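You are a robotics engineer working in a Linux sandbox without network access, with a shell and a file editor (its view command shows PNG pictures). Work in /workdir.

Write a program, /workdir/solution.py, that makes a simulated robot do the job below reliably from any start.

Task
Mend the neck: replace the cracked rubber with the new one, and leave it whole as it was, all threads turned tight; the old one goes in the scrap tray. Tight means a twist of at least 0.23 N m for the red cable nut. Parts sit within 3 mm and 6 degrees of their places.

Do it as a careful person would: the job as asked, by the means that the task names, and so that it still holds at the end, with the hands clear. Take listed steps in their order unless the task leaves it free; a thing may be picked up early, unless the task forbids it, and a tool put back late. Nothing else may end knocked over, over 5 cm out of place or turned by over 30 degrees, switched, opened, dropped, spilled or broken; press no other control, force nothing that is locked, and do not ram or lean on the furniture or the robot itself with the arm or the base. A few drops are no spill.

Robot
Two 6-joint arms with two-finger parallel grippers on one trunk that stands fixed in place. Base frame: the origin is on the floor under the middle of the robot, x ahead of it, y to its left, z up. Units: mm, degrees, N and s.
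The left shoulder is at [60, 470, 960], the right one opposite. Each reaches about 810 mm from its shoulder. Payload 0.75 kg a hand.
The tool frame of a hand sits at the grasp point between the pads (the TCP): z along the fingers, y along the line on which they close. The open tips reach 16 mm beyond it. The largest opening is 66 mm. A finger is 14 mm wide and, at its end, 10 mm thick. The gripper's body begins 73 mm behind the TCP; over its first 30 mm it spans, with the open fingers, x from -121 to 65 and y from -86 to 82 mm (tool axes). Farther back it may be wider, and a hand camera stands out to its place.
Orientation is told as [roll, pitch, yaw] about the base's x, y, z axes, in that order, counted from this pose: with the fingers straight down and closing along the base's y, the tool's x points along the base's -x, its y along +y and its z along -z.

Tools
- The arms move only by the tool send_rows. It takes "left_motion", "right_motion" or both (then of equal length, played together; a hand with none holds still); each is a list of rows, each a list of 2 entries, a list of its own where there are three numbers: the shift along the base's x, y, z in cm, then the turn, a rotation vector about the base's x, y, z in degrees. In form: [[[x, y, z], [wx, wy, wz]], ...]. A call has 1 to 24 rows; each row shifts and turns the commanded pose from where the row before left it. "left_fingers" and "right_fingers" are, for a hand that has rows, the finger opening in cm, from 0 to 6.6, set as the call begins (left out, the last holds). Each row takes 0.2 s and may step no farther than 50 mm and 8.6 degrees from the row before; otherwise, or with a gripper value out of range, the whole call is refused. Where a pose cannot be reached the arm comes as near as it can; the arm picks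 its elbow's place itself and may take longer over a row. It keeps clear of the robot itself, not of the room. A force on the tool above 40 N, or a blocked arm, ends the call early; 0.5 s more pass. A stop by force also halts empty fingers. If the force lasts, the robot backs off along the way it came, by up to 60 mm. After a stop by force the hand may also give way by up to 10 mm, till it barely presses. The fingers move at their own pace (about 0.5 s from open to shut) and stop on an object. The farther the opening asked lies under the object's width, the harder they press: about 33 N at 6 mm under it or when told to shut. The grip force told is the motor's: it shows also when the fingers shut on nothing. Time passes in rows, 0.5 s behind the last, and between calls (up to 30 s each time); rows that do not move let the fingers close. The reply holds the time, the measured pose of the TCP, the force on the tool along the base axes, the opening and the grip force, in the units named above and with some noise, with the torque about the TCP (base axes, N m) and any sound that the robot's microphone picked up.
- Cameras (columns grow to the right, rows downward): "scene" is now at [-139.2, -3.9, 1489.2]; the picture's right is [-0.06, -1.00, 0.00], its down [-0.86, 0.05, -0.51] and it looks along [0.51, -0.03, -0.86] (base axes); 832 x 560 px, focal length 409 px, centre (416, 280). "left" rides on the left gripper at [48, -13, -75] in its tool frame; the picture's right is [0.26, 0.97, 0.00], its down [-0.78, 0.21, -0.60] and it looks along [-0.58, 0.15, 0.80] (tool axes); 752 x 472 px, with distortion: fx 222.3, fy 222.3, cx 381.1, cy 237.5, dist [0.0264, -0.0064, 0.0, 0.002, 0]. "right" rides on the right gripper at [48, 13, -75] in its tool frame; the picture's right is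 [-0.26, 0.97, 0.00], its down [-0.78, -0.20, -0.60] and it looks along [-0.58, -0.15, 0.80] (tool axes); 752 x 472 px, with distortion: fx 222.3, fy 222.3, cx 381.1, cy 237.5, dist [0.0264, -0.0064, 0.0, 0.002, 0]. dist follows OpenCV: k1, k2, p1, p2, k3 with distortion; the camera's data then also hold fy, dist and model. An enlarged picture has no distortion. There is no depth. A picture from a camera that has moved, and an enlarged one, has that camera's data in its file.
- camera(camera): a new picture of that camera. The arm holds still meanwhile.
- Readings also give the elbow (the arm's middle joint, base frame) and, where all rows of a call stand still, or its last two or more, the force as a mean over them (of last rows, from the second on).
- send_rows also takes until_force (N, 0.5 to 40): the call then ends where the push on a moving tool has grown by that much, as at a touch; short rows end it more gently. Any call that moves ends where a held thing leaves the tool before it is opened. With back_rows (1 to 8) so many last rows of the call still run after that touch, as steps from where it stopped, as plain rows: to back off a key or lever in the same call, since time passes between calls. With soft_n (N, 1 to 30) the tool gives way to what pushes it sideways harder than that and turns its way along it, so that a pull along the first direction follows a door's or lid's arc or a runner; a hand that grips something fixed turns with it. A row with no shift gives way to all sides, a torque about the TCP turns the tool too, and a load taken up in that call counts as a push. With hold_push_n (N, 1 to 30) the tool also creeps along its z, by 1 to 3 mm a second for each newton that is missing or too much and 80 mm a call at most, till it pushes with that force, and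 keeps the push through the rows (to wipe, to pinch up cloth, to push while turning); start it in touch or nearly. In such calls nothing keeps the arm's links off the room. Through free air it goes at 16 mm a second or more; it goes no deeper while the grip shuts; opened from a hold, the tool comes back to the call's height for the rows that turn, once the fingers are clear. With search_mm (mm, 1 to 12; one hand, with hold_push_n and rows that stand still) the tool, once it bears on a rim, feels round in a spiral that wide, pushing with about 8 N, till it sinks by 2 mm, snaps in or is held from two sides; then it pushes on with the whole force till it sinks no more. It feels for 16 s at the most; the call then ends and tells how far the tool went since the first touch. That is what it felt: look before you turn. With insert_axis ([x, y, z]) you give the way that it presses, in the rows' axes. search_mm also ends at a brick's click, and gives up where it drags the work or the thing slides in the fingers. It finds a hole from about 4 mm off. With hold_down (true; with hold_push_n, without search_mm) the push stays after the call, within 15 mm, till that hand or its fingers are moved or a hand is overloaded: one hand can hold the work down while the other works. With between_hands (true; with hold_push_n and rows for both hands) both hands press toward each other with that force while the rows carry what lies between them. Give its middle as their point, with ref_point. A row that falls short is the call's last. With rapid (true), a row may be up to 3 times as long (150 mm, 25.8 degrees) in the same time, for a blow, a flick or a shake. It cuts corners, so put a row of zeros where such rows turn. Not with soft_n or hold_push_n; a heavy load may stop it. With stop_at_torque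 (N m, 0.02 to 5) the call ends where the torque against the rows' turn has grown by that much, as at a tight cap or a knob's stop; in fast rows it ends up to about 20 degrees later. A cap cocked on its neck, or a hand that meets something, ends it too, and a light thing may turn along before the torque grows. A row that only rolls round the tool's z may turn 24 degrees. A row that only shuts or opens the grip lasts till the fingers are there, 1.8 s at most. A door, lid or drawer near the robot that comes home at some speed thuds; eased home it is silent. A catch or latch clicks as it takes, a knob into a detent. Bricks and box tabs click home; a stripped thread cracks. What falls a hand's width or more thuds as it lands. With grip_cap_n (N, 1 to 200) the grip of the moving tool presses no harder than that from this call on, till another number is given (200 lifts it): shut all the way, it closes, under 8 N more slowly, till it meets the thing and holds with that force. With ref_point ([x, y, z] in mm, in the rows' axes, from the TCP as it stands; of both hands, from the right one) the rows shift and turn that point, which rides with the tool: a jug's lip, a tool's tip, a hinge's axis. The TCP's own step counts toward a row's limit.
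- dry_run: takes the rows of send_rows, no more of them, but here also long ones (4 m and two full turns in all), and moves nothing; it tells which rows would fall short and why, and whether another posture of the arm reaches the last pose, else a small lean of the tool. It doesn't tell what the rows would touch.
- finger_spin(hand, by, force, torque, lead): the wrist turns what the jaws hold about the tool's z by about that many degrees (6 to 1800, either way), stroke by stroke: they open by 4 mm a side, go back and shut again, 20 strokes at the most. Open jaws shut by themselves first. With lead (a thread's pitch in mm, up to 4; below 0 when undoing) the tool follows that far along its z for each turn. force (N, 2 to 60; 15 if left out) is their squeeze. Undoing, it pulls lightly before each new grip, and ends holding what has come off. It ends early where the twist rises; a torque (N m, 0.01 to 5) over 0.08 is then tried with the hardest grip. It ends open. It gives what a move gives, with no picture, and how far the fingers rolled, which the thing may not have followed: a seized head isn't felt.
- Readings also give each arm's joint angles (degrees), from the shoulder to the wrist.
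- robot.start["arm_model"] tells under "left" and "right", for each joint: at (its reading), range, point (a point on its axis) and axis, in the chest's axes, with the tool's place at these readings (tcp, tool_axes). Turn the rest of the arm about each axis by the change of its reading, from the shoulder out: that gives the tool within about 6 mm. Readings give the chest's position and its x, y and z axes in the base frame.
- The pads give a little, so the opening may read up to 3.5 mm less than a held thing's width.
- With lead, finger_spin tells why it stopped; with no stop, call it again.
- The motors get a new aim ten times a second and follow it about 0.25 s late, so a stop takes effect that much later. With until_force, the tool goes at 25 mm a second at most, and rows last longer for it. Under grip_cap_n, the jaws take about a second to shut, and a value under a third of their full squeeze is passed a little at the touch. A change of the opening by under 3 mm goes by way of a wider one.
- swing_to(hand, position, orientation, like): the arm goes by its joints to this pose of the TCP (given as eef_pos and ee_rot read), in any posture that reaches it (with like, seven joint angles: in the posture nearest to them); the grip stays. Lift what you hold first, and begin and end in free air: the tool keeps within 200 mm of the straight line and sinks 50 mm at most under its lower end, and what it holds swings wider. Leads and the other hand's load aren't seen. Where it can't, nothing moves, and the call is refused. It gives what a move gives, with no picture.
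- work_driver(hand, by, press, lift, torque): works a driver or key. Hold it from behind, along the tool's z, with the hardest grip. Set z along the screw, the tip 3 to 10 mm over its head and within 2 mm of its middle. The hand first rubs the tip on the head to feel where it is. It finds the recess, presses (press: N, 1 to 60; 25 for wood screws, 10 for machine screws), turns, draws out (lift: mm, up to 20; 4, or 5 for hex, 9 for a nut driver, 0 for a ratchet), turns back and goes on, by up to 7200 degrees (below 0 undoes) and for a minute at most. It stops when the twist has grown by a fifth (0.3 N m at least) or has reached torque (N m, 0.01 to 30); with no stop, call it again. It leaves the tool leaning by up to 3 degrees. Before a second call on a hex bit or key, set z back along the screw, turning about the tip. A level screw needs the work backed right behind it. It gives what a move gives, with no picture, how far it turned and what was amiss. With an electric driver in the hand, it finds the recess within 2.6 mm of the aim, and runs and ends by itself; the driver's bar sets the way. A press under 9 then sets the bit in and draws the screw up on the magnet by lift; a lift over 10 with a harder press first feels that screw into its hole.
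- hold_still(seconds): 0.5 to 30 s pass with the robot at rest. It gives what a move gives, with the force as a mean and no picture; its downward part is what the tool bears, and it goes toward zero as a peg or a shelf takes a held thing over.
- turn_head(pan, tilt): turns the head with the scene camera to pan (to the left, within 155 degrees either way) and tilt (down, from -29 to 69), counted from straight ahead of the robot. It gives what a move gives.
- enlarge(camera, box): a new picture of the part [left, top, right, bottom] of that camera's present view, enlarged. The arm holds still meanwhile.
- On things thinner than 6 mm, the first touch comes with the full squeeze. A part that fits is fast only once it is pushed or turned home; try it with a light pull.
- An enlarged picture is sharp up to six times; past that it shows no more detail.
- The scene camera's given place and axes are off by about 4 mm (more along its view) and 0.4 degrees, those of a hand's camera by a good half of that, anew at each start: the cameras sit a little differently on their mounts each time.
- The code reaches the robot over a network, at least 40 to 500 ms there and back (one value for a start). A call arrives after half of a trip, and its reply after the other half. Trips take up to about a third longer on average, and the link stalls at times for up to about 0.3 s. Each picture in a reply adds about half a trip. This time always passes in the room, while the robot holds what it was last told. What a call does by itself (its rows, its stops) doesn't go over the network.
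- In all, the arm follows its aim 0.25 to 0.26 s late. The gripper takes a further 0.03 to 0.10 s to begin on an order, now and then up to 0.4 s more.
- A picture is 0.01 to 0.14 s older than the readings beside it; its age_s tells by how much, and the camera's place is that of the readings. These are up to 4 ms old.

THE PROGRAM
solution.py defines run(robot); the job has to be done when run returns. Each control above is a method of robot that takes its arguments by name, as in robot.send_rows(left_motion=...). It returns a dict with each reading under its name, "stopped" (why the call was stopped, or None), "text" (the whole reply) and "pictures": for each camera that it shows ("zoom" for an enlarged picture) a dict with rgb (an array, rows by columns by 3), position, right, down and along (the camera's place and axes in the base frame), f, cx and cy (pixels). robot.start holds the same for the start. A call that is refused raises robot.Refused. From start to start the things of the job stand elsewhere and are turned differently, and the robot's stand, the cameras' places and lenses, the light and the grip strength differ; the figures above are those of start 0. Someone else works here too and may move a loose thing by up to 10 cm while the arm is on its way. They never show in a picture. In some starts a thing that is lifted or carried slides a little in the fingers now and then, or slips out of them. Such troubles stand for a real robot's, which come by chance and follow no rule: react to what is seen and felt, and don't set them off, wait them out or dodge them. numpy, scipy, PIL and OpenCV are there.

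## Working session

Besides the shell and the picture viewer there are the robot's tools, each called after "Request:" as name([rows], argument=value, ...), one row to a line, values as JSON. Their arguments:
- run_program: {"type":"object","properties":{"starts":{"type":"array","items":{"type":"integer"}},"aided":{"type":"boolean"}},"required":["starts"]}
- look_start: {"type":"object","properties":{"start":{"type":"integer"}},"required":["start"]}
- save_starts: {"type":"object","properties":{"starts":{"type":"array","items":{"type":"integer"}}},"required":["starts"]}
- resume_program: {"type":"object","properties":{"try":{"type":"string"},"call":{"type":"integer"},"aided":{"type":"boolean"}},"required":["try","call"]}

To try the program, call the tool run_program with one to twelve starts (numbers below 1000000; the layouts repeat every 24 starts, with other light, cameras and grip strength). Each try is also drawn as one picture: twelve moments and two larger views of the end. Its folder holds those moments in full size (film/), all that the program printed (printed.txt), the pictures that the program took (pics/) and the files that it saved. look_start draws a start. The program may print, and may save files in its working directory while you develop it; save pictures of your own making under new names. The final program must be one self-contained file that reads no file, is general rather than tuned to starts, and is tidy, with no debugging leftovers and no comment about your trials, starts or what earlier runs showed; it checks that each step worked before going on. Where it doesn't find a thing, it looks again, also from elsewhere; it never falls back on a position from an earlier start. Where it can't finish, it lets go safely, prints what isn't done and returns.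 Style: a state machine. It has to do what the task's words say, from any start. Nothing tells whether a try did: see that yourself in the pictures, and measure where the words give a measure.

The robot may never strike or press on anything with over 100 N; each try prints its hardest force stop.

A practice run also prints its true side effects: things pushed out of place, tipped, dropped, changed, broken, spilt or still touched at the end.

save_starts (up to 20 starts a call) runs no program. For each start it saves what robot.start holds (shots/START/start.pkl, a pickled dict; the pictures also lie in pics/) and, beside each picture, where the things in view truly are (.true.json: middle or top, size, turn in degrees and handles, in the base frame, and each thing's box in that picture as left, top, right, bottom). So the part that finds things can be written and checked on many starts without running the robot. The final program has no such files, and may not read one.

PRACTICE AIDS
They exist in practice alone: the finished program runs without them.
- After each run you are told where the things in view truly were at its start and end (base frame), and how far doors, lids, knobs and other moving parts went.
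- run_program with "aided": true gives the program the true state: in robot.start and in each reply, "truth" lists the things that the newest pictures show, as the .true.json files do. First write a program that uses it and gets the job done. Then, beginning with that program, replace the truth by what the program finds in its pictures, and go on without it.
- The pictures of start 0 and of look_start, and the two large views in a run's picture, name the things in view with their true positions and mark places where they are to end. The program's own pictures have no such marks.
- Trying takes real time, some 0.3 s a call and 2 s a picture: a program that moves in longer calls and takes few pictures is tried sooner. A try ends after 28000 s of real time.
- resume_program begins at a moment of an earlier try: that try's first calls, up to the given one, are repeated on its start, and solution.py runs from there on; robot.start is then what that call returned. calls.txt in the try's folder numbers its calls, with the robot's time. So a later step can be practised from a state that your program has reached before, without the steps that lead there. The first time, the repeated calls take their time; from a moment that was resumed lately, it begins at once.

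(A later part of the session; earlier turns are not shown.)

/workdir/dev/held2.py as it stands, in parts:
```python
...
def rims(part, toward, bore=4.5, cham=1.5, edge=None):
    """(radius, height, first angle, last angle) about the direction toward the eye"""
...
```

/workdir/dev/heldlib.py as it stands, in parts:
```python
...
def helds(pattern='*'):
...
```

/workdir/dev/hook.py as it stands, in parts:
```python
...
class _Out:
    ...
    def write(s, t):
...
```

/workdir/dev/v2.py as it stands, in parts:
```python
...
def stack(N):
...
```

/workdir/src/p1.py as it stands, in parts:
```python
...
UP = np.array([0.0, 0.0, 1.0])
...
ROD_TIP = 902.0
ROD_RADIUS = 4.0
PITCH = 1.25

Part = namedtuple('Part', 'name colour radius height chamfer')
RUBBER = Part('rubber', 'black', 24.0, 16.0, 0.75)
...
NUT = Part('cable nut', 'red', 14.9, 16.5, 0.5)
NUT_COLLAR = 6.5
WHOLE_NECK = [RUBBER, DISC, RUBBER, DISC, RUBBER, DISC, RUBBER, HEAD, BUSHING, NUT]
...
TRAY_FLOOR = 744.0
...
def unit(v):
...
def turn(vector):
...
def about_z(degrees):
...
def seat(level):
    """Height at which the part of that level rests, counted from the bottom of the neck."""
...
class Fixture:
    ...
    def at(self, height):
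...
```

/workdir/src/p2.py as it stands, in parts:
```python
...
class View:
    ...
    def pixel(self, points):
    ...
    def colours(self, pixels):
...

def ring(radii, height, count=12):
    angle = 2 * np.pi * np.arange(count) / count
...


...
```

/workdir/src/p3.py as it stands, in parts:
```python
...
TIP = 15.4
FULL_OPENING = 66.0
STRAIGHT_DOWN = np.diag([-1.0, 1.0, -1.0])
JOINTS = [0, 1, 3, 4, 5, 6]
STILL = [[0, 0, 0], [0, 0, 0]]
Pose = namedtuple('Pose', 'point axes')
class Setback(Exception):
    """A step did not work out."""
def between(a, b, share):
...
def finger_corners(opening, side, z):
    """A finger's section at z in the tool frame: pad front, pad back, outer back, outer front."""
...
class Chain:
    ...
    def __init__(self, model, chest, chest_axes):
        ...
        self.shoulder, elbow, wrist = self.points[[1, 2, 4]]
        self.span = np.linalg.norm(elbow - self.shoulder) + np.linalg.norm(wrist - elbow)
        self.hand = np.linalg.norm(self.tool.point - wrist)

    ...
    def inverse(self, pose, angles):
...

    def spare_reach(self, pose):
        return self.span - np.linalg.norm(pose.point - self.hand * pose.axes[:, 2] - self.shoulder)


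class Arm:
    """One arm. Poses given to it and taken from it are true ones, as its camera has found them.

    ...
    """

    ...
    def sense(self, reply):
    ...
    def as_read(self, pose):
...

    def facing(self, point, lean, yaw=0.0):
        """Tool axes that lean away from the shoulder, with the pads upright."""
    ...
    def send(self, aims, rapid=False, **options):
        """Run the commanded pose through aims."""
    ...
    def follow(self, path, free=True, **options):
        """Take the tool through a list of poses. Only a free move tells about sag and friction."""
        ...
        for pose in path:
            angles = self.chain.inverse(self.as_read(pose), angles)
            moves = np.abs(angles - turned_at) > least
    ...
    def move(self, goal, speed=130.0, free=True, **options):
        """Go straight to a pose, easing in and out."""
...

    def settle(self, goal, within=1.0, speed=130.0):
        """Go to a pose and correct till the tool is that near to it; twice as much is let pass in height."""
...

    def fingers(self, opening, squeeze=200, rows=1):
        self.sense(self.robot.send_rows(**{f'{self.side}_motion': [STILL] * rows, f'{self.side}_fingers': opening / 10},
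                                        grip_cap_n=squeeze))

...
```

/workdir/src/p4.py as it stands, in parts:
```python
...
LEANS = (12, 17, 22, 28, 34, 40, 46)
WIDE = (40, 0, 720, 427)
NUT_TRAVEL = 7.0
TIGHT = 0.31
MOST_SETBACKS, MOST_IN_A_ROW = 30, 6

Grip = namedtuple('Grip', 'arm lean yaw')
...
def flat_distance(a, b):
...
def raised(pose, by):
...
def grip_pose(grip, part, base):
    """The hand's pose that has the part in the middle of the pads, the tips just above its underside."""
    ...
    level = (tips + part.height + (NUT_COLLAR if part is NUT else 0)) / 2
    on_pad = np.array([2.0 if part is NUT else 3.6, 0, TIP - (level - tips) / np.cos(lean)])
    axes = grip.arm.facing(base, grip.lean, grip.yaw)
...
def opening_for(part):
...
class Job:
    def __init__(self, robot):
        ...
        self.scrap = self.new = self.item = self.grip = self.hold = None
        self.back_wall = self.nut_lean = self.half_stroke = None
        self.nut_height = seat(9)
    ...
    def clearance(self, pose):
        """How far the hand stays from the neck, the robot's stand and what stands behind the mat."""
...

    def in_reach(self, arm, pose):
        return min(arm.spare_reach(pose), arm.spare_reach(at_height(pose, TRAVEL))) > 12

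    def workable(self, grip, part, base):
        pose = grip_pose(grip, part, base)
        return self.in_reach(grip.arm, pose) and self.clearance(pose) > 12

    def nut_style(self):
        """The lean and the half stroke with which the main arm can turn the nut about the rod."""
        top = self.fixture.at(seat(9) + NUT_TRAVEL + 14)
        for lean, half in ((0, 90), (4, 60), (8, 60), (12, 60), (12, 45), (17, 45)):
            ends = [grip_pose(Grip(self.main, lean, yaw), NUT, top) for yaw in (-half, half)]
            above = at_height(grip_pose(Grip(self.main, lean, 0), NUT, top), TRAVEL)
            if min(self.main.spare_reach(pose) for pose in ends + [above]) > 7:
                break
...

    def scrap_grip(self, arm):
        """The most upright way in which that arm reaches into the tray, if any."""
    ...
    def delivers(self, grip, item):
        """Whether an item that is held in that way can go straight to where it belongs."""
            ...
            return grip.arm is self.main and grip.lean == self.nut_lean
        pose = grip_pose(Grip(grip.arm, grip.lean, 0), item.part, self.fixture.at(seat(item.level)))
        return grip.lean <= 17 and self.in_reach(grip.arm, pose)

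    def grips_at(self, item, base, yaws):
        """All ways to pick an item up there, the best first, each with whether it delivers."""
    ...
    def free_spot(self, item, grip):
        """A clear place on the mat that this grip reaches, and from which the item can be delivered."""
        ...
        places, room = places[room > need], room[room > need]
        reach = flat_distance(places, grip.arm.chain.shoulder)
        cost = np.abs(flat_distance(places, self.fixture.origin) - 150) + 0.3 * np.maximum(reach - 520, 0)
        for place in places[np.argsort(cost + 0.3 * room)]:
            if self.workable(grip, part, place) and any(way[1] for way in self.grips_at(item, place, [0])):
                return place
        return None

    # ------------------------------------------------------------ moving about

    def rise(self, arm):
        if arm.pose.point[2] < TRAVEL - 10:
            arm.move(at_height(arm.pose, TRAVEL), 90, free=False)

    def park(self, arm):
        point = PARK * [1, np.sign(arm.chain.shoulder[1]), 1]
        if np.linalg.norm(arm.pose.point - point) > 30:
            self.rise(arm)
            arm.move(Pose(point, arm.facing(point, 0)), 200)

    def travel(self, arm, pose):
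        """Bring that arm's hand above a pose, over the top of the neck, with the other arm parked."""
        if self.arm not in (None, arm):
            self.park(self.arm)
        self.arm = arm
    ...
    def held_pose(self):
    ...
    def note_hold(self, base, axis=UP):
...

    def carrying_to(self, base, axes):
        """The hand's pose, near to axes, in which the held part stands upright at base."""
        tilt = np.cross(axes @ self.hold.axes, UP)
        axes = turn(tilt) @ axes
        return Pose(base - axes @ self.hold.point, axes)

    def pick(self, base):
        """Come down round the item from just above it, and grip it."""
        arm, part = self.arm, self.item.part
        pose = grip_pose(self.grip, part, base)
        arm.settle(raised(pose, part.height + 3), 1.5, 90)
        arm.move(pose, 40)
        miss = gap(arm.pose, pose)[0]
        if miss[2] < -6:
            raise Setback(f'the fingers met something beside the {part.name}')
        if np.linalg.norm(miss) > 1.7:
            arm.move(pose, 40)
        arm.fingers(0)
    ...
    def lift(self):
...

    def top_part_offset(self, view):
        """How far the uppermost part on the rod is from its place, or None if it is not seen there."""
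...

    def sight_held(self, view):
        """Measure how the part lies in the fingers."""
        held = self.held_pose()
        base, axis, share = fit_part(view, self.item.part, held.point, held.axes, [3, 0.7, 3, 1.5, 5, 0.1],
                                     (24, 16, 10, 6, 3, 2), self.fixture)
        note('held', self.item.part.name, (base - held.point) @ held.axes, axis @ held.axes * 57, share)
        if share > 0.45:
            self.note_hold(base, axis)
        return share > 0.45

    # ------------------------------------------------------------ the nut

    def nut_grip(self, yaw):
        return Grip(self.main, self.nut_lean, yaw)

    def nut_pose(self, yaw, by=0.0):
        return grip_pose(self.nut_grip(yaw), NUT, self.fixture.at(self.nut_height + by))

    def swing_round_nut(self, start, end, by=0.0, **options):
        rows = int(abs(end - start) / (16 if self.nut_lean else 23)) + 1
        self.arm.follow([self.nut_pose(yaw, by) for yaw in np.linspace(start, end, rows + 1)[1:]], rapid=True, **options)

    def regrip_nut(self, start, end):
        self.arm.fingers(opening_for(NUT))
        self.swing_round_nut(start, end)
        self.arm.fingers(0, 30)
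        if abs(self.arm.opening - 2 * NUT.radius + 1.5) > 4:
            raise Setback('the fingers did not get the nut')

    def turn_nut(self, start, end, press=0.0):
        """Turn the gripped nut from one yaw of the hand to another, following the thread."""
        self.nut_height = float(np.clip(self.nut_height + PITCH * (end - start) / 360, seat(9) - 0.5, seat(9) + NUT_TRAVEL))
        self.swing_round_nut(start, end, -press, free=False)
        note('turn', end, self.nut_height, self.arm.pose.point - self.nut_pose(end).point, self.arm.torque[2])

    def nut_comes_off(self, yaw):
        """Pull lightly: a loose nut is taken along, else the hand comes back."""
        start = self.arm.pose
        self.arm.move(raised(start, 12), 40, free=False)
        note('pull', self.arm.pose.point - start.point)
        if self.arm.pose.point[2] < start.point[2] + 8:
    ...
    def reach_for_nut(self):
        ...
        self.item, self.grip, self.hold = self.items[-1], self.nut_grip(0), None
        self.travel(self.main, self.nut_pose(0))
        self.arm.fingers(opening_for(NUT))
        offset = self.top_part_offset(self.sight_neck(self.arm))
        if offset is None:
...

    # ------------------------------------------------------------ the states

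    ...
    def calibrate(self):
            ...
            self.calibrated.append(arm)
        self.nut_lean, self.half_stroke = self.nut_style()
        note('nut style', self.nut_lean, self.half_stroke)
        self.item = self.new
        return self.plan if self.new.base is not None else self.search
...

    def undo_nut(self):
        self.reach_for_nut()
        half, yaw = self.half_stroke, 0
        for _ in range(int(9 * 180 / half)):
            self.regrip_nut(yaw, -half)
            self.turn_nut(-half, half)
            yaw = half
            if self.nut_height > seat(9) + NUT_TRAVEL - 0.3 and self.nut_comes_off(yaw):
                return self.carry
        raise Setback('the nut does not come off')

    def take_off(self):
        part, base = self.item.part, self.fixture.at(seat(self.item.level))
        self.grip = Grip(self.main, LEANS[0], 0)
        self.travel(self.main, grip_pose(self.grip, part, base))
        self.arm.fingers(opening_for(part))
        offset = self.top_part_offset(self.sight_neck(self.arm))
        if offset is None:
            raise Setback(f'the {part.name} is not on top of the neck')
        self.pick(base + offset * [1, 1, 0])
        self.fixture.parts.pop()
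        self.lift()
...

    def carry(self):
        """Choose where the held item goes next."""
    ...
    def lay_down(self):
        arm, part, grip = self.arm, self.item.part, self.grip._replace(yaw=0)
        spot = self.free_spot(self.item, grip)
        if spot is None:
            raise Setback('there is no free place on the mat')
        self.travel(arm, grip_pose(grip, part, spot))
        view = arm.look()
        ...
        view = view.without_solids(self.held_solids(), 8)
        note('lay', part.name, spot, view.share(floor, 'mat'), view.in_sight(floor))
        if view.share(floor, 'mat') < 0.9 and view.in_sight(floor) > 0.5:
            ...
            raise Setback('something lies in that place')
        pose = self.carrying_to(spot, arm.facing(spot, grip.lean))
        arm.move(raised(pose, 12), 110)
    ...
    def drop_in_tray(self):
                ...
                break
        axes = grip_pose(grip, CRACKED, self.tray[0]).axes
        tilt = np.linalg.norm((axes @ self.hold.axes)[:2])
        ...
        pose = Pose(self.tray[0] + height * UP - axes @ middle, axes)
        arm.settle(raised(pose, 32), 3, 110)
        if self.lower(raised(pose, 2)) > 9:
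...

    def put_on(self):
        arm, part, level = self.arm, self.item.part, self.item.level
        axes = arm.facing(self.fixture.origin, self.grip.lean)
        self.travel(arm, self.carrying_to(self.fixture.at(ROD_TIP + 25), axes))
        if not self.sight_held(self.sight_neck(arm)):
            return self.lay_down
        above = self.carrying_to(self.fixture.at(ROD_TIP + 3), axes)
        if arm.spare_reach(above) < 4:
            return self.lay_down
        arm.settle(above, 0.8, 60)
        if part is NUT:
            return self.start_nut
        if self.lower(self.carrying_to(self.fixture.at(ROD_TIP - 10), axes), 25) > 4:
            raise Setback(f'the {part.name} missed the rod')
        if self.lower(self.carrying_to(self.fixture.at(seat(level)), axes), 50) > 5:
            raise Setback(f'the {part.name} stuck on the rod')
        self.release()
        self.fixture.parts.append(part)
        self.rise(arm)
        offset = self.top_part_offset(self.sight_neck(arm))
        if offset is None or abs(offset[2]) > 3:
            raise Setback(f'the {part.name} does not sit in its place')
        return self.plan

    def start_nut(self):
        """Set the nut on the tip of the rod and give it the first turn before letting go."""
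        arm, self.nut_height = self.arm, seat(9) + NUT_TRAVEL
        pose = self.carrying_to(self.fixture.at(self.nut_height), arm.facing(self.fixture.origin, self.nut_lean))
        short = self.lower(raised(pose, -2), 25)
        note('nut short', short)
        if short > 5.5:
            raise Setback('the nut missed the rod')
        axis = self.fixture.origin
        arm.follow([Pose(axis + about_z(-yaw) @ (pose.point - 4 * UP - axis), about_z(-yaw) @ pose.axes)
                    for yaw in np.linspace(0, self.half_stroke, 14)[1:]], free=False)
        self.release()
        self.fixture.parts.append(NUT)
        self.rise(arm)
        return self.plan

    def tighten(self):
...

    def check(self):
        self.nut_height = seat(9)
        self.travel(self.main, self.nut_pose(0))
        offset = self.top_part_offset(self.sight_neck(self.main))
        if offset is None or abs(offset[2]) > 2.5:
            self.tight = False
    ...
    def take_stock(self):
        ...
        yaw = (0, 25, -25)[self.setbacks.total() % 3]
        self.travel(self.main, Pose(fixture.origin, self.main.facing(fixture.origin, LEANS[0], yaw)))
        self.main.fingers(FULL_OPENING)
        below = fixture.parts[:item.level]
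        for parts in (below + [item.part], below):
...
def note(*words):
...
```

```bash
cd /workdir && cp -r src dev/src_013 && python3 - <<'E'
def edit(p):
    global s,path
    path=p; s=open(p).read()
def save(): open(path,'w').write(s)
def rep(a,b,n=1):
    global s
    assert s.count(a)>=1,a
    s=s.replace(a,b,n)
def cut(a,b,new):
    global s
    i=s.index(a); j=s.index(b,i); s=s[:i]+new+s[j:]

edit('src/p1.py')
cut("Part = namedtuple","NUT_COLLAR =","""BORE = 4.45

Part = namedtuple('Part', 'name colour radius height chamfer mouth')
RUBBER = Part('rubber', 'black', 24.0, 16.0, 0.75, 6.0)
CRACKED = Part('cracked rubber', 'brown', 24.0, 16.0, 0.75, 6.0)
DISC = Part('neck disc', 'metal', 28.5, 9.0, 0.2, 6.0)
HEAD = Part('head plate', 'blue', 28.5, 12.0, 0.4, 6.0)
BUSHING = Part('bushing', 'white', 11.0, 14.0, 0.4, 6.0)
NUT = Part('cable nut', 'red', 14.9, 17.0, 0.7, 4.9)
""")
rep("PITCH = 1.25\n\nBORE","PITCH = 1.25\nBORE")
save()

edit('src/p2.py')
rep("def ring(radii","""def rims(part, toward):
    \"\"\"Points and directions on the round edges that show from the side toward, about the part's middle.\"\"\"
    radius, top = part.radius, part.height
    low = part.chamfer + (NUT_COLLAR if part is NUT else 0.0)
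    arcs = [(radius, low, -65, 65, 26), (radius, top - 0.8, -75, 75, 16), (radius - 0.8, top, -75, 75, 16),
            (radius, top - part.chamfer, 80, 280, 40), (part.mouth, top, 0, 340, 16),
            (BORE, top - part.mouth + BORE, 80, 280, 14)]
    r, z, angle = np.vstack([[(r, z, a) for a in np.linspace(*span)] for r, z, *span in arcs]).T
    angle = np.radians(angle) + np.arctan2(toward[1], toward[0])
    outward = np.c_[np.cos(angle), np.sin(angle), 0 * angle]
    return r[:, None] * outward + (z[:, None] - top / 2) * UP, np.cross(UP, outward)


def edge_strength(view, blur):
    \"\"\"A function that rates closed lines by the contrast across them, whatever the colours.\"\"\"
    image = cv2.GaussianBlur(100 * np.log(view.image + 25), (0, 0), blur)
    dx, dy = (cv2.Sobel(image, cv2.CV_32F, k, 1 - k, ksize=1) * max(blur, 1) / 2 for k in (1, 0))
    tensor = np.dstack([(dx * dx).mean(2), (dx * dy).mean(2), (dy * dy).mean(2)])

    def strength(points, along):
        pixels = view.pixel(points)
        u, v = np.moveaxis(unit(view.pixel(points + 0.1 * along) - pixels), -1, 0)
        xx, xy, yy = np.moveaxis(cv2.remap(tensor, pixels.astype(np.float32), None, cv2.INTER_LINEAR), -1, 0)
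        across = np.maximum(xx * v * v - 2 * xy * u * v + yy * u * u, 0)
        return np.log1p(np.sqrt(across) * (across / (xx + yy + 0.1)) ** 2).mean(1)
    return strength


def combinations(*values):
    return np.stack(np.meshgrid(*values), -1).reshape(-1, len(values)).astype(float)


def fit_held(view, part, base, frame):
    \"\"\"Base, axis and edge strength of a part that may have slid and tipped between the pads.

    The z of frame is where its axis should be, and the y is the line on which the fingers close.
    \"\"\"
    middle = base + part.height / 2 * frame[:, 2]
    toward = unit((view.eye - middle) @ frame * [1, 0, 1])
    slides = np.array([np.cross([0, 1, 0], toward), toward, [0, 1, 0]]) @ frame.T
    points, along = rims(part, (view.eye - middle) @ frame)

    def placed(changes):
        return middle + changes[:, :3] @ slides, frame @ turn(np.radians(changes[:, [4, 3, 3]] * [1, 1, 0]))

    def best(changes, strength):
        middles, axes = placed(changes)
        back = axes.transpose(0, 2, 1)
        score = strength(middles[:, None] + points @ back, along @ back)
        score -= 0.002 * ((changes / [3, 2, 0.4, 8, 1]) ** 2).sum(1)
        return changes[[score.argmax()]], score.max()

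    change, score = best(combinations(np.arange(-10, 10.1, 0.5), np.arange(-8, 9, 2), [0], np.arange(-36, 37, 3), [0]),
                         edge_strength(view, 1.6))
    strength, star = edge_strength(view, 0.5), combinations(*[[-1, 0, 1]] * 5) * [0.3, 1, 0.3, 1.5, 0.8]
    for pace in (1, 1, 1, 0.5, 0.5, 0.5, 0.25, 0.25, 0.12):
        change, score = best(change + pace * star, strength)
    middles, axes = placed(change)
    return middles[0] - part.height / 2 * axes[0, :, 2], axes[0, :, 2], score


def ring(radii""")
save()

edit('src/p3.py')
rep("""        self.span = np.linalg.norm(elbow - self.shoulder) + np.linalg.norm(wrist - elbow)
""","""        self.upper, self.lower = np.linalg.norm(elbow - self.shoulder), np.linalg.norm(wrist - elbow)
""")
cut("    def spare_reach(self, pose):\n        return self.span","class Arm:",'''    def wrist(self, pose):
        return pose.point - self.hand * pose.axes[:, 2]

    def spare_reach(self, pose):
        return self.upper + self.lower - np.linalg.norm(self.wrist(pose) - self.shoulder)

    def wrist_bend(self, pose):
        """How far the hand points down from the forearm's line; near 0 the wrist cannot steer."""
        reach = self.wrist(pose) - self.shoulder
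        distance, away = np.linalg.norm(reach), unit(reach * [1, 1, 0])
        inner = np.arccos(min((self.lower ** 2 + distance ** 2 - self.upper ** 2) / (2 * self.lower * distance), 1))
        hand = np.arctan2(-pose.axes[2, 2], pose.axes[:, 2] @ away)
        return np.degrees(hand - inner + np.arcsin(reach[2] / distance))


''')
rep('''    def facing(self, point''','''    def eased(self, pose):
        """The pose with as much more lean as the arm needs to reach it."""
        hinge = np.cross(unit((pose.point - self.chain.shoulder) * [1, 1, 0]), UP)
        for _ in range(20):
            lack = SPARE_REACH - self.spare_reach(pose)
            if lack < 0.1:
                return pose
            pose = Pose(pose.point, turn(hinge * lack / self.chain.hand) @ pose.axes)
        raise Setback('the place is out of reach')

    def facing(self, point''')
rep("FULL_OPENING = 66.0\n","FULL_OPENING = 66.0\nSPARE_REACH = 6.0\n")
rep("angles = self.chain.inverse(self.as_read(pose), angles)","angles = self.chain.inverse(self.as_read(self.eased(pose)), angles)")
cut("    def settle(self","    def fingers(self",'''    def settle(self, goal, within, speed):
        """Go to a pose and correct till the tool is that near to it; twice as much is let pass in height."""
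        for _ in range(4):
            self.move(goal, speed)
            if np.linalg.norm((goal.point - self.pose.point) * [1, 1, 0.5]) < within:
                break

    def wriggle(self, goal, radius):
        """Go slowly to a pose while the wrist makes small circles, so that a hole's chamfer finds its peg."""
        start, rows, path = self.pose, 20, []
        for row in range(1, rows + 1):
            pose, size = between(start, goal, row / rows), radius * min(row, rows - row, 2) / 2
            swing = turn(size / self.chain.hand * np.array([np.cos(row), np.sin(row), 0]))
            wrist = self.chain.wrist(pose)
            path.append(Pose(wrist + swing @ (pose.point - wrist), swing @ pose.axes))
        self.follow(path, free=False)

    def roll(self, degrees, pace, twist):
        """Turn the last joint alone, anticlockwise from above. Tells whether that twist has stopped it."""
        aim, angles = self.aim, np.linspace(0, degrees, int(abs(degrees) / pace) + 2)[1:]
        try:
            self.send([Pose(aim.point, aim.axes @ about_z(-angle)) for angle in angles], rapid=True, stop_at_torque=twist)
        except Setback as stop:
            note('roll stop', stop)
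            if 'torque' not in str(stop):
                raise
            return True
        return False

''')
rep("""    def fingers(self, opening, squeeze=200, rows=1):
        self.sense(self.robot.send_rows(**{f'{self.side}_motion': [STILL] * rows, f'{self.side}_fingers': opening / 10},
                                        grip_cap_n=squeeze))""","""    def fingers(self, opening):
        self.sense(self.robot.send_rows(**{f'{self.side}_motion': [STILL], f'{self.side}_fingers': opening / 10}))""")
save()

edit('src/p4.py')
rep("TIGHT = 0.31\n","TWISTS = (0.33, 0.30, 0.27)\n")
rep("on_pad = np.array([2.0 if part is NUT else 3.6,","on_pad = np.array([0.0 if part is NUT else 3.6,")
rep("self.back_wall = self.nut_lean = self.half_stroke = None","self.back_wall = self.nut_lean = None")
cut("    def in_reach(self","    def scrap_grip(self",'''    def workable(self, grip, part, base):
        arm, pose = grip.arm, grip_pose(grip, part, base)
        return (arm.spare_reach(raised(pose, 25)) > 2 * SPARE_REACH and arm.chain.wrist_bend(pose) > 15
                and self.clearance(pose) > 12)

    def least_nut_lean(self):
        top = self.fixture.at(seat(9) + NUT_TRAVEL + 5)
        return next((lean for lean in range(LEANS[0])
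                     if self.main.spare_reach(grip_pose(Grip(self.main, lean, 0), NUT, top)) > SPARE_REACH), LEANS[0])

''')
rep("""        pose = grip_pose(Grip(grip.arm, grip.lean, 0), item.part, self.fixture.at(seat(item.level)))
        return grip.lean <= 17 and self.in_reach(grip.arm, pose)
""","""        return grip.lean <= LEANS[2] and self.workable(grip._replace(yaw=0), item.part, self.fixture.at(ROD_TIP - 15))
""")
cut("        reach = flat_distance(places, grip.arm","    # ------------------------------------------------------------ moving about",'''        reach = flat_distance(places, grip.arm.chain.shoulder)
        cost = np.abs(flat_distance(places, self.fixture.origin) - 150) + 0.3 * np.maximum(reach - 520, 0) + 0.3 * room
        ways = [(price + 0.5 * abs(yaw), k, yaw) for k, price in enumerate(cost) for yaw in (0, -30, 30, -55, 55)]
        for _, k, yaw in sorted(ways):
            if self.workable(grip._replace(yaw=yaw), part, places[k]):
                if any(straight for _, straight in self.grips_at(item, places[k], [0, yaw])):
                    return places[k], grip._replace(yaw=yaw)
        return None

    def grip_on_rod(self, item):
        """A grip that takes the item off the rod and on to the tray or to a free place."""
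        grips = [Grip(arm, lean, 0) for lean in LEANS[:3] for arm in self.arms]
        grips = [grip for grip in grips if self.workable(grip, item.part, self.fixture.at(ROD_TIP - 15))]
        grips.sort(key=lambda grip: grip.lean + 8 * (grip.arm is not self.arm))
        for grip in grips:
            if item is self.scrap and self.delivers(grip, item):
                return grip
        for grip in grips:
            if self.free_spot(item, grip):
                return grip
        raise Setback(f'there is no free place for the {item.part.name}')

''')
cut("    def carrying_to(self","    def pick(self",'''    def carrying_to(self, base, axes):
        """The hand's pose, near to axes, in which the held part stands upright at base."""
        axes = turn(np.cross(axes @ self.hold.axes, UP)) @ axes
        axes = self.arm.eased(Pose(base - axes @ self.hold.point, axes)).axes
        return Pose(base - axes @ self.hold.point, axes)

    def resting_at(self, place, axes):
        """The hand's pose in which the held part is over place, and it or a fingertip just reaches down to it."""
        part, axis = self.item.part, axes @ self.hold.axes
        middle = axes @ self.hold.point + part.height / 2 * axis
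        rim = middle[2] - part.radius * np.linalg.norm(axis[:2]) - part.height / 2 * abs(axis[2])
        tips = (finger_corners(self.arm.opening, 1, TIP) @ axes[2]).min()
        return Pose(place - np.r_[middle[:2], min(rim, tips - 0.5)], axes)

''')
rep("""        if np.linalg.norm(miss) > 1.7:
""","""        if np.linalg.norm(miss) > 2:
""")
rep("arm.settle(raised(pose, part.height + 3), 1.5, 90)","arm.settle(raised(pose, part.height + 3), 1.8, 90)")
cut("    def sight_held(self","    # ------------------------------------------------------------ the states",'''    def sight_held(self, view):
        """Measure how the part lies in the fingers."""
        held = self.held_pose()
        base, axis, strength = fit_held(view, self.item.part, *held)
        note('held', self.item.part.name, (base - held.point) @ held.axes, axis @ held.axes * 57, strength)
        if strength > 1.5:
            self.note_hold(base, axis)
        return strength > 1.5

    # ------------------------------------------------------------ the nut

    def nut_pose(self, roll=0.0):
        pose = grip_pose(Grip(self.main, self.nut_lean, 0), NUT, self.fixture.at(self.nut_height))
        return Pose(pose.point, pose.axes @ about_z(-roll))

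    def nut_roll(self):
        x = self.nut_pose().axes.T @ self.arm.pose.axes[:, 0]
        return np.degrees(np.arctan2(-x[1], x[0]))

    def reach_for_nut(self):
        """Bring the open fingers round the nut on the rod."""
        self.item, self.grip, self.hold = self.items[-1], Grip(self.main, self.nut_lean, 0), None
        offset = self.top_part_offset(self.hover(self.main, opening_for(NUT)))
        if offset is None:
            raise Setback('the nut is not on the rod')
        self.nut_height += offset[2]
        self.arm.settle(raised(self.nut_pose(), NUT.height + 3), 2, 60)
        self.arm.settle(self.nut_pose(), 1.5, 40)

    def regrip_nut(self, roll):
        arm, start = self.arm, self.nut_roll()
        arm.fingers(opening_for(NUT))
        arm.follow([self.nut_pose(angle) for angle in np.linspace(start, roll, int(abs(roll - start) / 23) + 2)[1:]],
                   rapid=True)
        if np.linalg.norm(self.nut_pose().point - arm.pose.point) > 3:
            arm.settle(self.nut_pose(roll), 1.5, 40)
        arm.fingers(0)
        if abs(arm.opening - 2 * NUT.radius + 1.5) > 4:
            raise Setback('the fingers did not get the nut')

    def turn_nut(self, degrees, pace=23, twist=0.4):
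        """Turn the gripped nut, and reckon how far it has gone on its thread. Tells whether it holds that twist."""
        start = self.nut_roll()
        stalled = self.arm.roll(degrees, pace, twist)
        height = self.nut_height + PITCH * (self.nut_roll() - start) / 360
        self.nut_height = float(np.clip(height, seat(9) - 0.5, seat(9) + NUT_TRAVEL))
        note('turn', self.nut_roll() - start, self.nut_height, self.arm.pose.point - self.nut_pose().point, self.arm.torque[2])
        return stalled

    def nut_comes_off(self):
        """Pull lightly: a loose nut is taken along, else the hand comes back."""
        start = self.arm.pose
        for height in (11, 24):
            self.arm.move(raised(start, height), 40, free=False)
            note('pull', self.arm.pose.point - start.point)
            if self.arm.pose.point[2] < start.point[2] + height - 6:
                self.arm.move(start, 40, free=False)
                return False
        self.nut_height, self.threaded = seat(9) + NUT_TRAVEL, False
        self.hold = Pose((self.fixture.at(self.nut_height) - start.point) @ start.axes, UP @ start.axes)
        self.fixture.parts.pop()
        return True

''')
rep('''    def top_part_offset(self, view):''','''    def hover(self, arm, opening, lean=LEANS[0], yaw=0):
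        """Bring the empty hand above the neck; gives its view from there."""
        self.travel(arm, Pose(self.fixture.origin, arm.facing(self.fixture.origin, lean, yaw)))
        arm.fingers(opening)
        return self.sight_neck(arm)

    def top_part_offset(self, view):''')
rep("""        self.nut_lean, self.half_stroke = self.nut_style()
        note('nut style', self.nut_lean, self.half_stroke)
""","""        self.nut_lean = self.least_nut_lean()
        note('nut style', self.nut_lean)
""")
cut("    def undo_nut(self):","    def carry(self):",'''    def undo_nut(self):
        self.reach_for_nut()
        for _ in range(20):
            self.regrip_nut(-STROKE / 2)
            self.turn_nut(STROKE)
            if self.nut_height > seat(9) + NUT_TRAVEL - 0.3 and self.nut_comes_off():
                return self.carry
        raise Setback('the nut does not come off')

    def take_off(self):
        part, base = self.item.part, self.fixture.at(seat(self.item.level))
        self.grip = self.grip_on_rod(self.item)
        offset = self.top_part_offset(self.hover(self.grip.arm, opening_for(part), self.grip.lean))
        if offset is None:
            raise Setback(f'the {part.name} is not on top of the neck')
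        self.pick(base + offset * [1, 1, 0])
        self.fixture.parts.pop()
        self.lift()
        return self.carry

''')
rep("NUT_TRAVEL = 7.0\n","NUT_TRAVEL = 7.0\nSTROKE = 180.0\n")
rep("""        arm, part, grip = self.arm, self.item.part, self.grip._replace(yaw=0)
        spot = self.free_spot(self.item, grip)
        if spot is None:
            raise Setback('there is no free place on the mat')
""","""        arm, part, way = self.arm, self.item.part, self.free_spot(self.item, self.grip)
        if way is None:
            raise Setback('there is no free place on the mat')
        spot, grip = way
""")
rep("note('lay', part.name, spot,","note('lay', part.name, spot, arm.side, grip[1:],")
rep("pose = self.carrying_to(spot, arm.facing(spot, grip.lean))","pose = self.resting_at(spot, grip_pose(grip, part, spot).axes)")
cut("        axes = grip_pose(grip, CRACKED, self.tray[0]).axes","        arm.settle(raised(pose, 32)","""        pose = self.resting_at(self.tray[0] + TRAY_FLOOR * UP, grip_pose(grip, CRACKED, self.tray[0]).axes)
""")
cut("    def put_on(self):","    def check(self):",'''    def put_on(self):
        arm, part, rod = self.arm, self.item.part, self.fixture
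        place = seat(self.item.level) + (NUT_TRAVEL if part is NUT else 0)
        axes = arm.facing(rod.origin, self.grip.lean)
        self.travel(arm, Pose(rod.origin, arm.facing(rod.origin, max(self.grip.lean, LEANS[0]))))
        seen = self.sight_held(self.sight_neck(arm))
        above = self.carrying_to(rod.at(ROD_TIP + 3), axes)
        slid = np.linalg.norm(above.point - grip_pose(self.grip._replace(yaw=0), part, rod.at(ROD_TIP + 3)).point)
        tipped, leaning = (np.degrees(np.arccos(min((a @ self.hold.axes)[2], 1))) for a in (axes, above.axes))
        if not seen or slid > 7 or tipped > 12 or leaning > 3:
            note('bad hold', seen, slid, tipped, leaning)
            return self.lay_down
        arm.settle(above, 1.5, 60)
        entered = self.carrying_to(rod.at(max(ROD_TIP - 13, place - 4)), axes)
        arm.wriggle(entered, 2.2)
        depth = ROD_TIP - self.held_pose().point[2]
        note('wriggle', part.name, depth, arm.pose.point - entered.point)
        if depth < (3.5 if part is NUT else 6):
            raise Setback(f'the {part.name} missed the rod')
        if part is NUT:
            self.nut_height = place
        elif self.lower(self.carrying_to(rod.at(place), axes), 50) > 6:
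            raise Setback(f'the {part.name} stuck on the rod')
        self.release()
        rod.parts.append(part)
        offset = self.top_part_offset(self.hover(arm, arm.opening, max(self.grip.lean, LEANS[0])))
        if offset is None or abs(offset[2]) > 3:
            raise Setback(f'the {part.name} does not sit in its place')
        return self.plan

    def tighten(self):
        """Turn the nut down till a quick stroke and then a slow one are both stopped by the twist."""
        self.reach_for_nut()
        twist = TWISTS[min(self.setbacks['tighten', self.item], len(TWISTS) - 1)]
        stalled = False
        for stroke in range(int((self.nut_height - seat(9)) / PITCH * 360 / STROKE) + 8):
            self.regrip_nut(STROKE / 2)
            if stalled and self.turn_nut(-60, 3, twist):
                self.tight = True
                self.release()
                self.rise(self.arm)
                return self.plan
            if not self.threaded:
                self.arm.move(raised(self.arm.pose, -3), 30, free=False)
            stalled = self.turn_nut(-STROKE / 2 - self.nut_roll(), twist=twist)
            if not self.threaded and stroke == 2:
                if self.nut_comes_off():
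                    raise Setback('the thread has not taken')
                self.threaded = True
        raise Setback('the nut does not get tight')

''')
rep("""        self.travel(self.main, self.nut_pose(0))
        offset = self.top_part_offset(self.sight_neck(self.main))
""","""        offset = self.top_part_offset(self.hover(self.main, opening_for(NUT)))
""")
rep("""        self.travel(self.main, Pose(fixture.origin, self.main.facing(fixture.origin, LEANS[0], yaw)))
        self.main.fingers(FULL_OPENING)
""","")
rep("offset = self.top_part_offset(self.sight_neck(self.main))\n            except","offset = self.top_part_offset(self.hover(self.main, FULL_OPENING, yaw=yaw))\n            except")
save()
E
grep -n "in_reach\|half_stroke\|nut_grip\|start_nut\|\.span" src/*.py
python3 - <<'E'
exec(open('/workdir/dev/heldlib.py').read())
for n,v,part,held,pose,fx in helds():
    if part in (NUT,BUSHING):
        t=time.time(); b,a,s=fit_held(v,part,*held); print(n,part.name,(b-held.point)@held.axes,(a@held.axes*57)[:2],'%.2f'%s,'%.1f'%(time.time()-t))
E
```

```text
012_start0:80 cable nut [-0.4 -0.6 -0.7] [ 0.6 -0.5] 2.43 0.7
012_start0:95 bushing [ 1.4 -0.   0.4] [-0.2  0.3] 2.14 0.5
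012_start0:256 bushing [0.2 0.2 1.5] [ 0.6 -0.5] 1.98 0.6
012_start0:278 cable nut [1.2 0.  0.4] [0.2 0.7] 2.37 0.6
013_start13:130 cable nut [ 0.8 -0.4  0.7] [0.9 0.5] 2.44 0.7
013_start13:145 bushing [-0.7  0.1 -0.1] [ 0.2 -0.5] 2.17 0.6
013_start13:383 bushing [-0.3 -0.   0.7] [1.3 0.3] 2.04 0.6
013_start13:391 bushing [-2.4  0.1  0.9] [10.2 -0.5] 1.95 0.7
013_start13:398 bushing [-0.7 -0.   0.1] [3.5 0.2] 2.01 0.6
013_start13:406 bushing [-3.1 -0.1  0.9] [15.1  0.4] 2.00 0.5
013_start13:420 bushing [ 0.5  0.1 -1. ] [3.9 0.3] 1.96 0.5
013_start4:85 cable nut [ 0.1 -0.2 -1.1] [ 1.5 -0.7] 2.35 0.5
013_start4:101 bushing [0.4 0.1 0.2] [ 0.4 -0.5] 2.17 0.5
013_start4:292 bushing [ 0.5 -0.   1.9] [0.7 0.1] 1.86 0.5
013_start4:314 cable nut [ 0.2  0.4 -2.6] [ 2.8 -0.4] 2.33 0.5
013_start7:81 cable nut [-0.2 -0.5 -0.4] [ 1.9 -0.3] 2.39 0.5
013_start7:96 bushing [-0.   0.1  0.2] [ 0.4 -0.9] 2.05 0.6
```

```bash
cd /workdir && ls && wc -l src/*.py && cat mk.sh && cat dev/hook.py && cat dev/xm.py
```

```text
__pycache__
dev
held
m.png
m2.png
m_scene.png
mk.sh
moves.pkl
pics
runs
shots
solution.py
src
start0
  109 src/p1.py
  370 src/p2.py
  270 src/p3.py
  748 src/p4.py
 1497 total
#!/bin/bash
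# ./mk.sh final | ./mk.sh [extra files]
cd /workdir
if [ "$1" = final ]; then cat src/p*.py > solution.py; else cat src/p*.py "$@" dev/hook.py > solution.py; fi
python3 -m py_compile solution.py


# ---- dev hook
import sys, pickle, time, traceback
class _Spy:
    def __init__(s, robot):
        s._r = robot; s.start = robot.start; s.Refused = robot.Refused; s.log = []; s.last = dict(robot.start); s.npic = 0
        s.log.append(s._strip(robot.start, ('start', {})))
    def _strip(s, r, call):
        e = {k: v for k, v in r.items() if k != 'pictures'}
        e['pics'] = {c: {k: v for k, v in p.items() if k != 'rgb'} for c, p in r.get('pictures', {}).items()}
        e['call'] = call; return e
    def __getattr__(s, name):
        f = getattr(s._r, name)
        def call(**kw):
            r = f(**kw); s.last.update(r); s.log.append(s._strip(r, (name, kw))); return r
        return call
_run = run
SPY = None
class _Out:
    def __init__(s): s.f = open('log.txt', 'w'); s.nl = True
    def write(s, t):
        if s.nl and t.strip(): s.f.write('%d t%.0f ' % (len(SPY.log) - 1, SPY.last['t']))
        s.nl = t.endswith('\n'); s.f.write(t); s.f.flush()
    def flush(s): pass
_reg = register; _nreg = [0]
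def register(view, outline, pivot, frame, spread, reaches):
    moved, share = _reg(view, outline, pivot, frame, spread, reaches)
    im = np.clip(view.image, 0, 255).astype(np.uint8)[:, :, ::-1].copy()
    e = outline(moved)
    if len(e.points):
        f, m = find_edges(moved, e, 2)
        for p, q, w in zip(e.pixels, f, m):
            cv2.circle(im, (int(p[0] * 16), int(p[1] * 16)), 16, (0, 255, 0) if w > 0 and np.linalg.norm(p - q) < 1.2 else (255, 0, 255), -1, cv2.LINE_AA, 4)
    cv2.putText(im, '%.2f' % share, (5, 460), 0, 0.7, (0, 255, 255), 2)
    _nreg[0] += 1
    cv2.imwrite('fit_%04d_%03d.jpg' % (len(SPY.log) - 1, _nreg[0]), im)
    return moved, share
def run(robot):
    global SPY
    np.set_printoptions(precision=1, suppress=True, linewidth=220)
    SPY = _Spy(robot); out = sys.stdout; sys.stdout = _Out()
    try:
        _run(SPY)
    except Exception:
        traceback.print_exc(file=sys.stdout); print('CRASH', file=out)
    finally:
        sys.stdout = out; pickle.dump(SPY.log, open('log.pkl', 'wb'))
        print(''.join(open('log.txt').readlines()[-2:])[-300:])

_move = Arm.move
def move(self, goal, speed=130.0, free=True, **o):
    d = goal.point - self.pose.point
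    _move(self, goal, speed, free, **o)
    s, t = gap(goal, self.pose)
    print('  mv', d.round().astype(int), 'err', s, '%.1f' % np.linalg.norm(t), 'F', np.round(SPY.last[self.side + '_wrist_force']).astype(int), 'op', self.opening)
Arm.move = move
```

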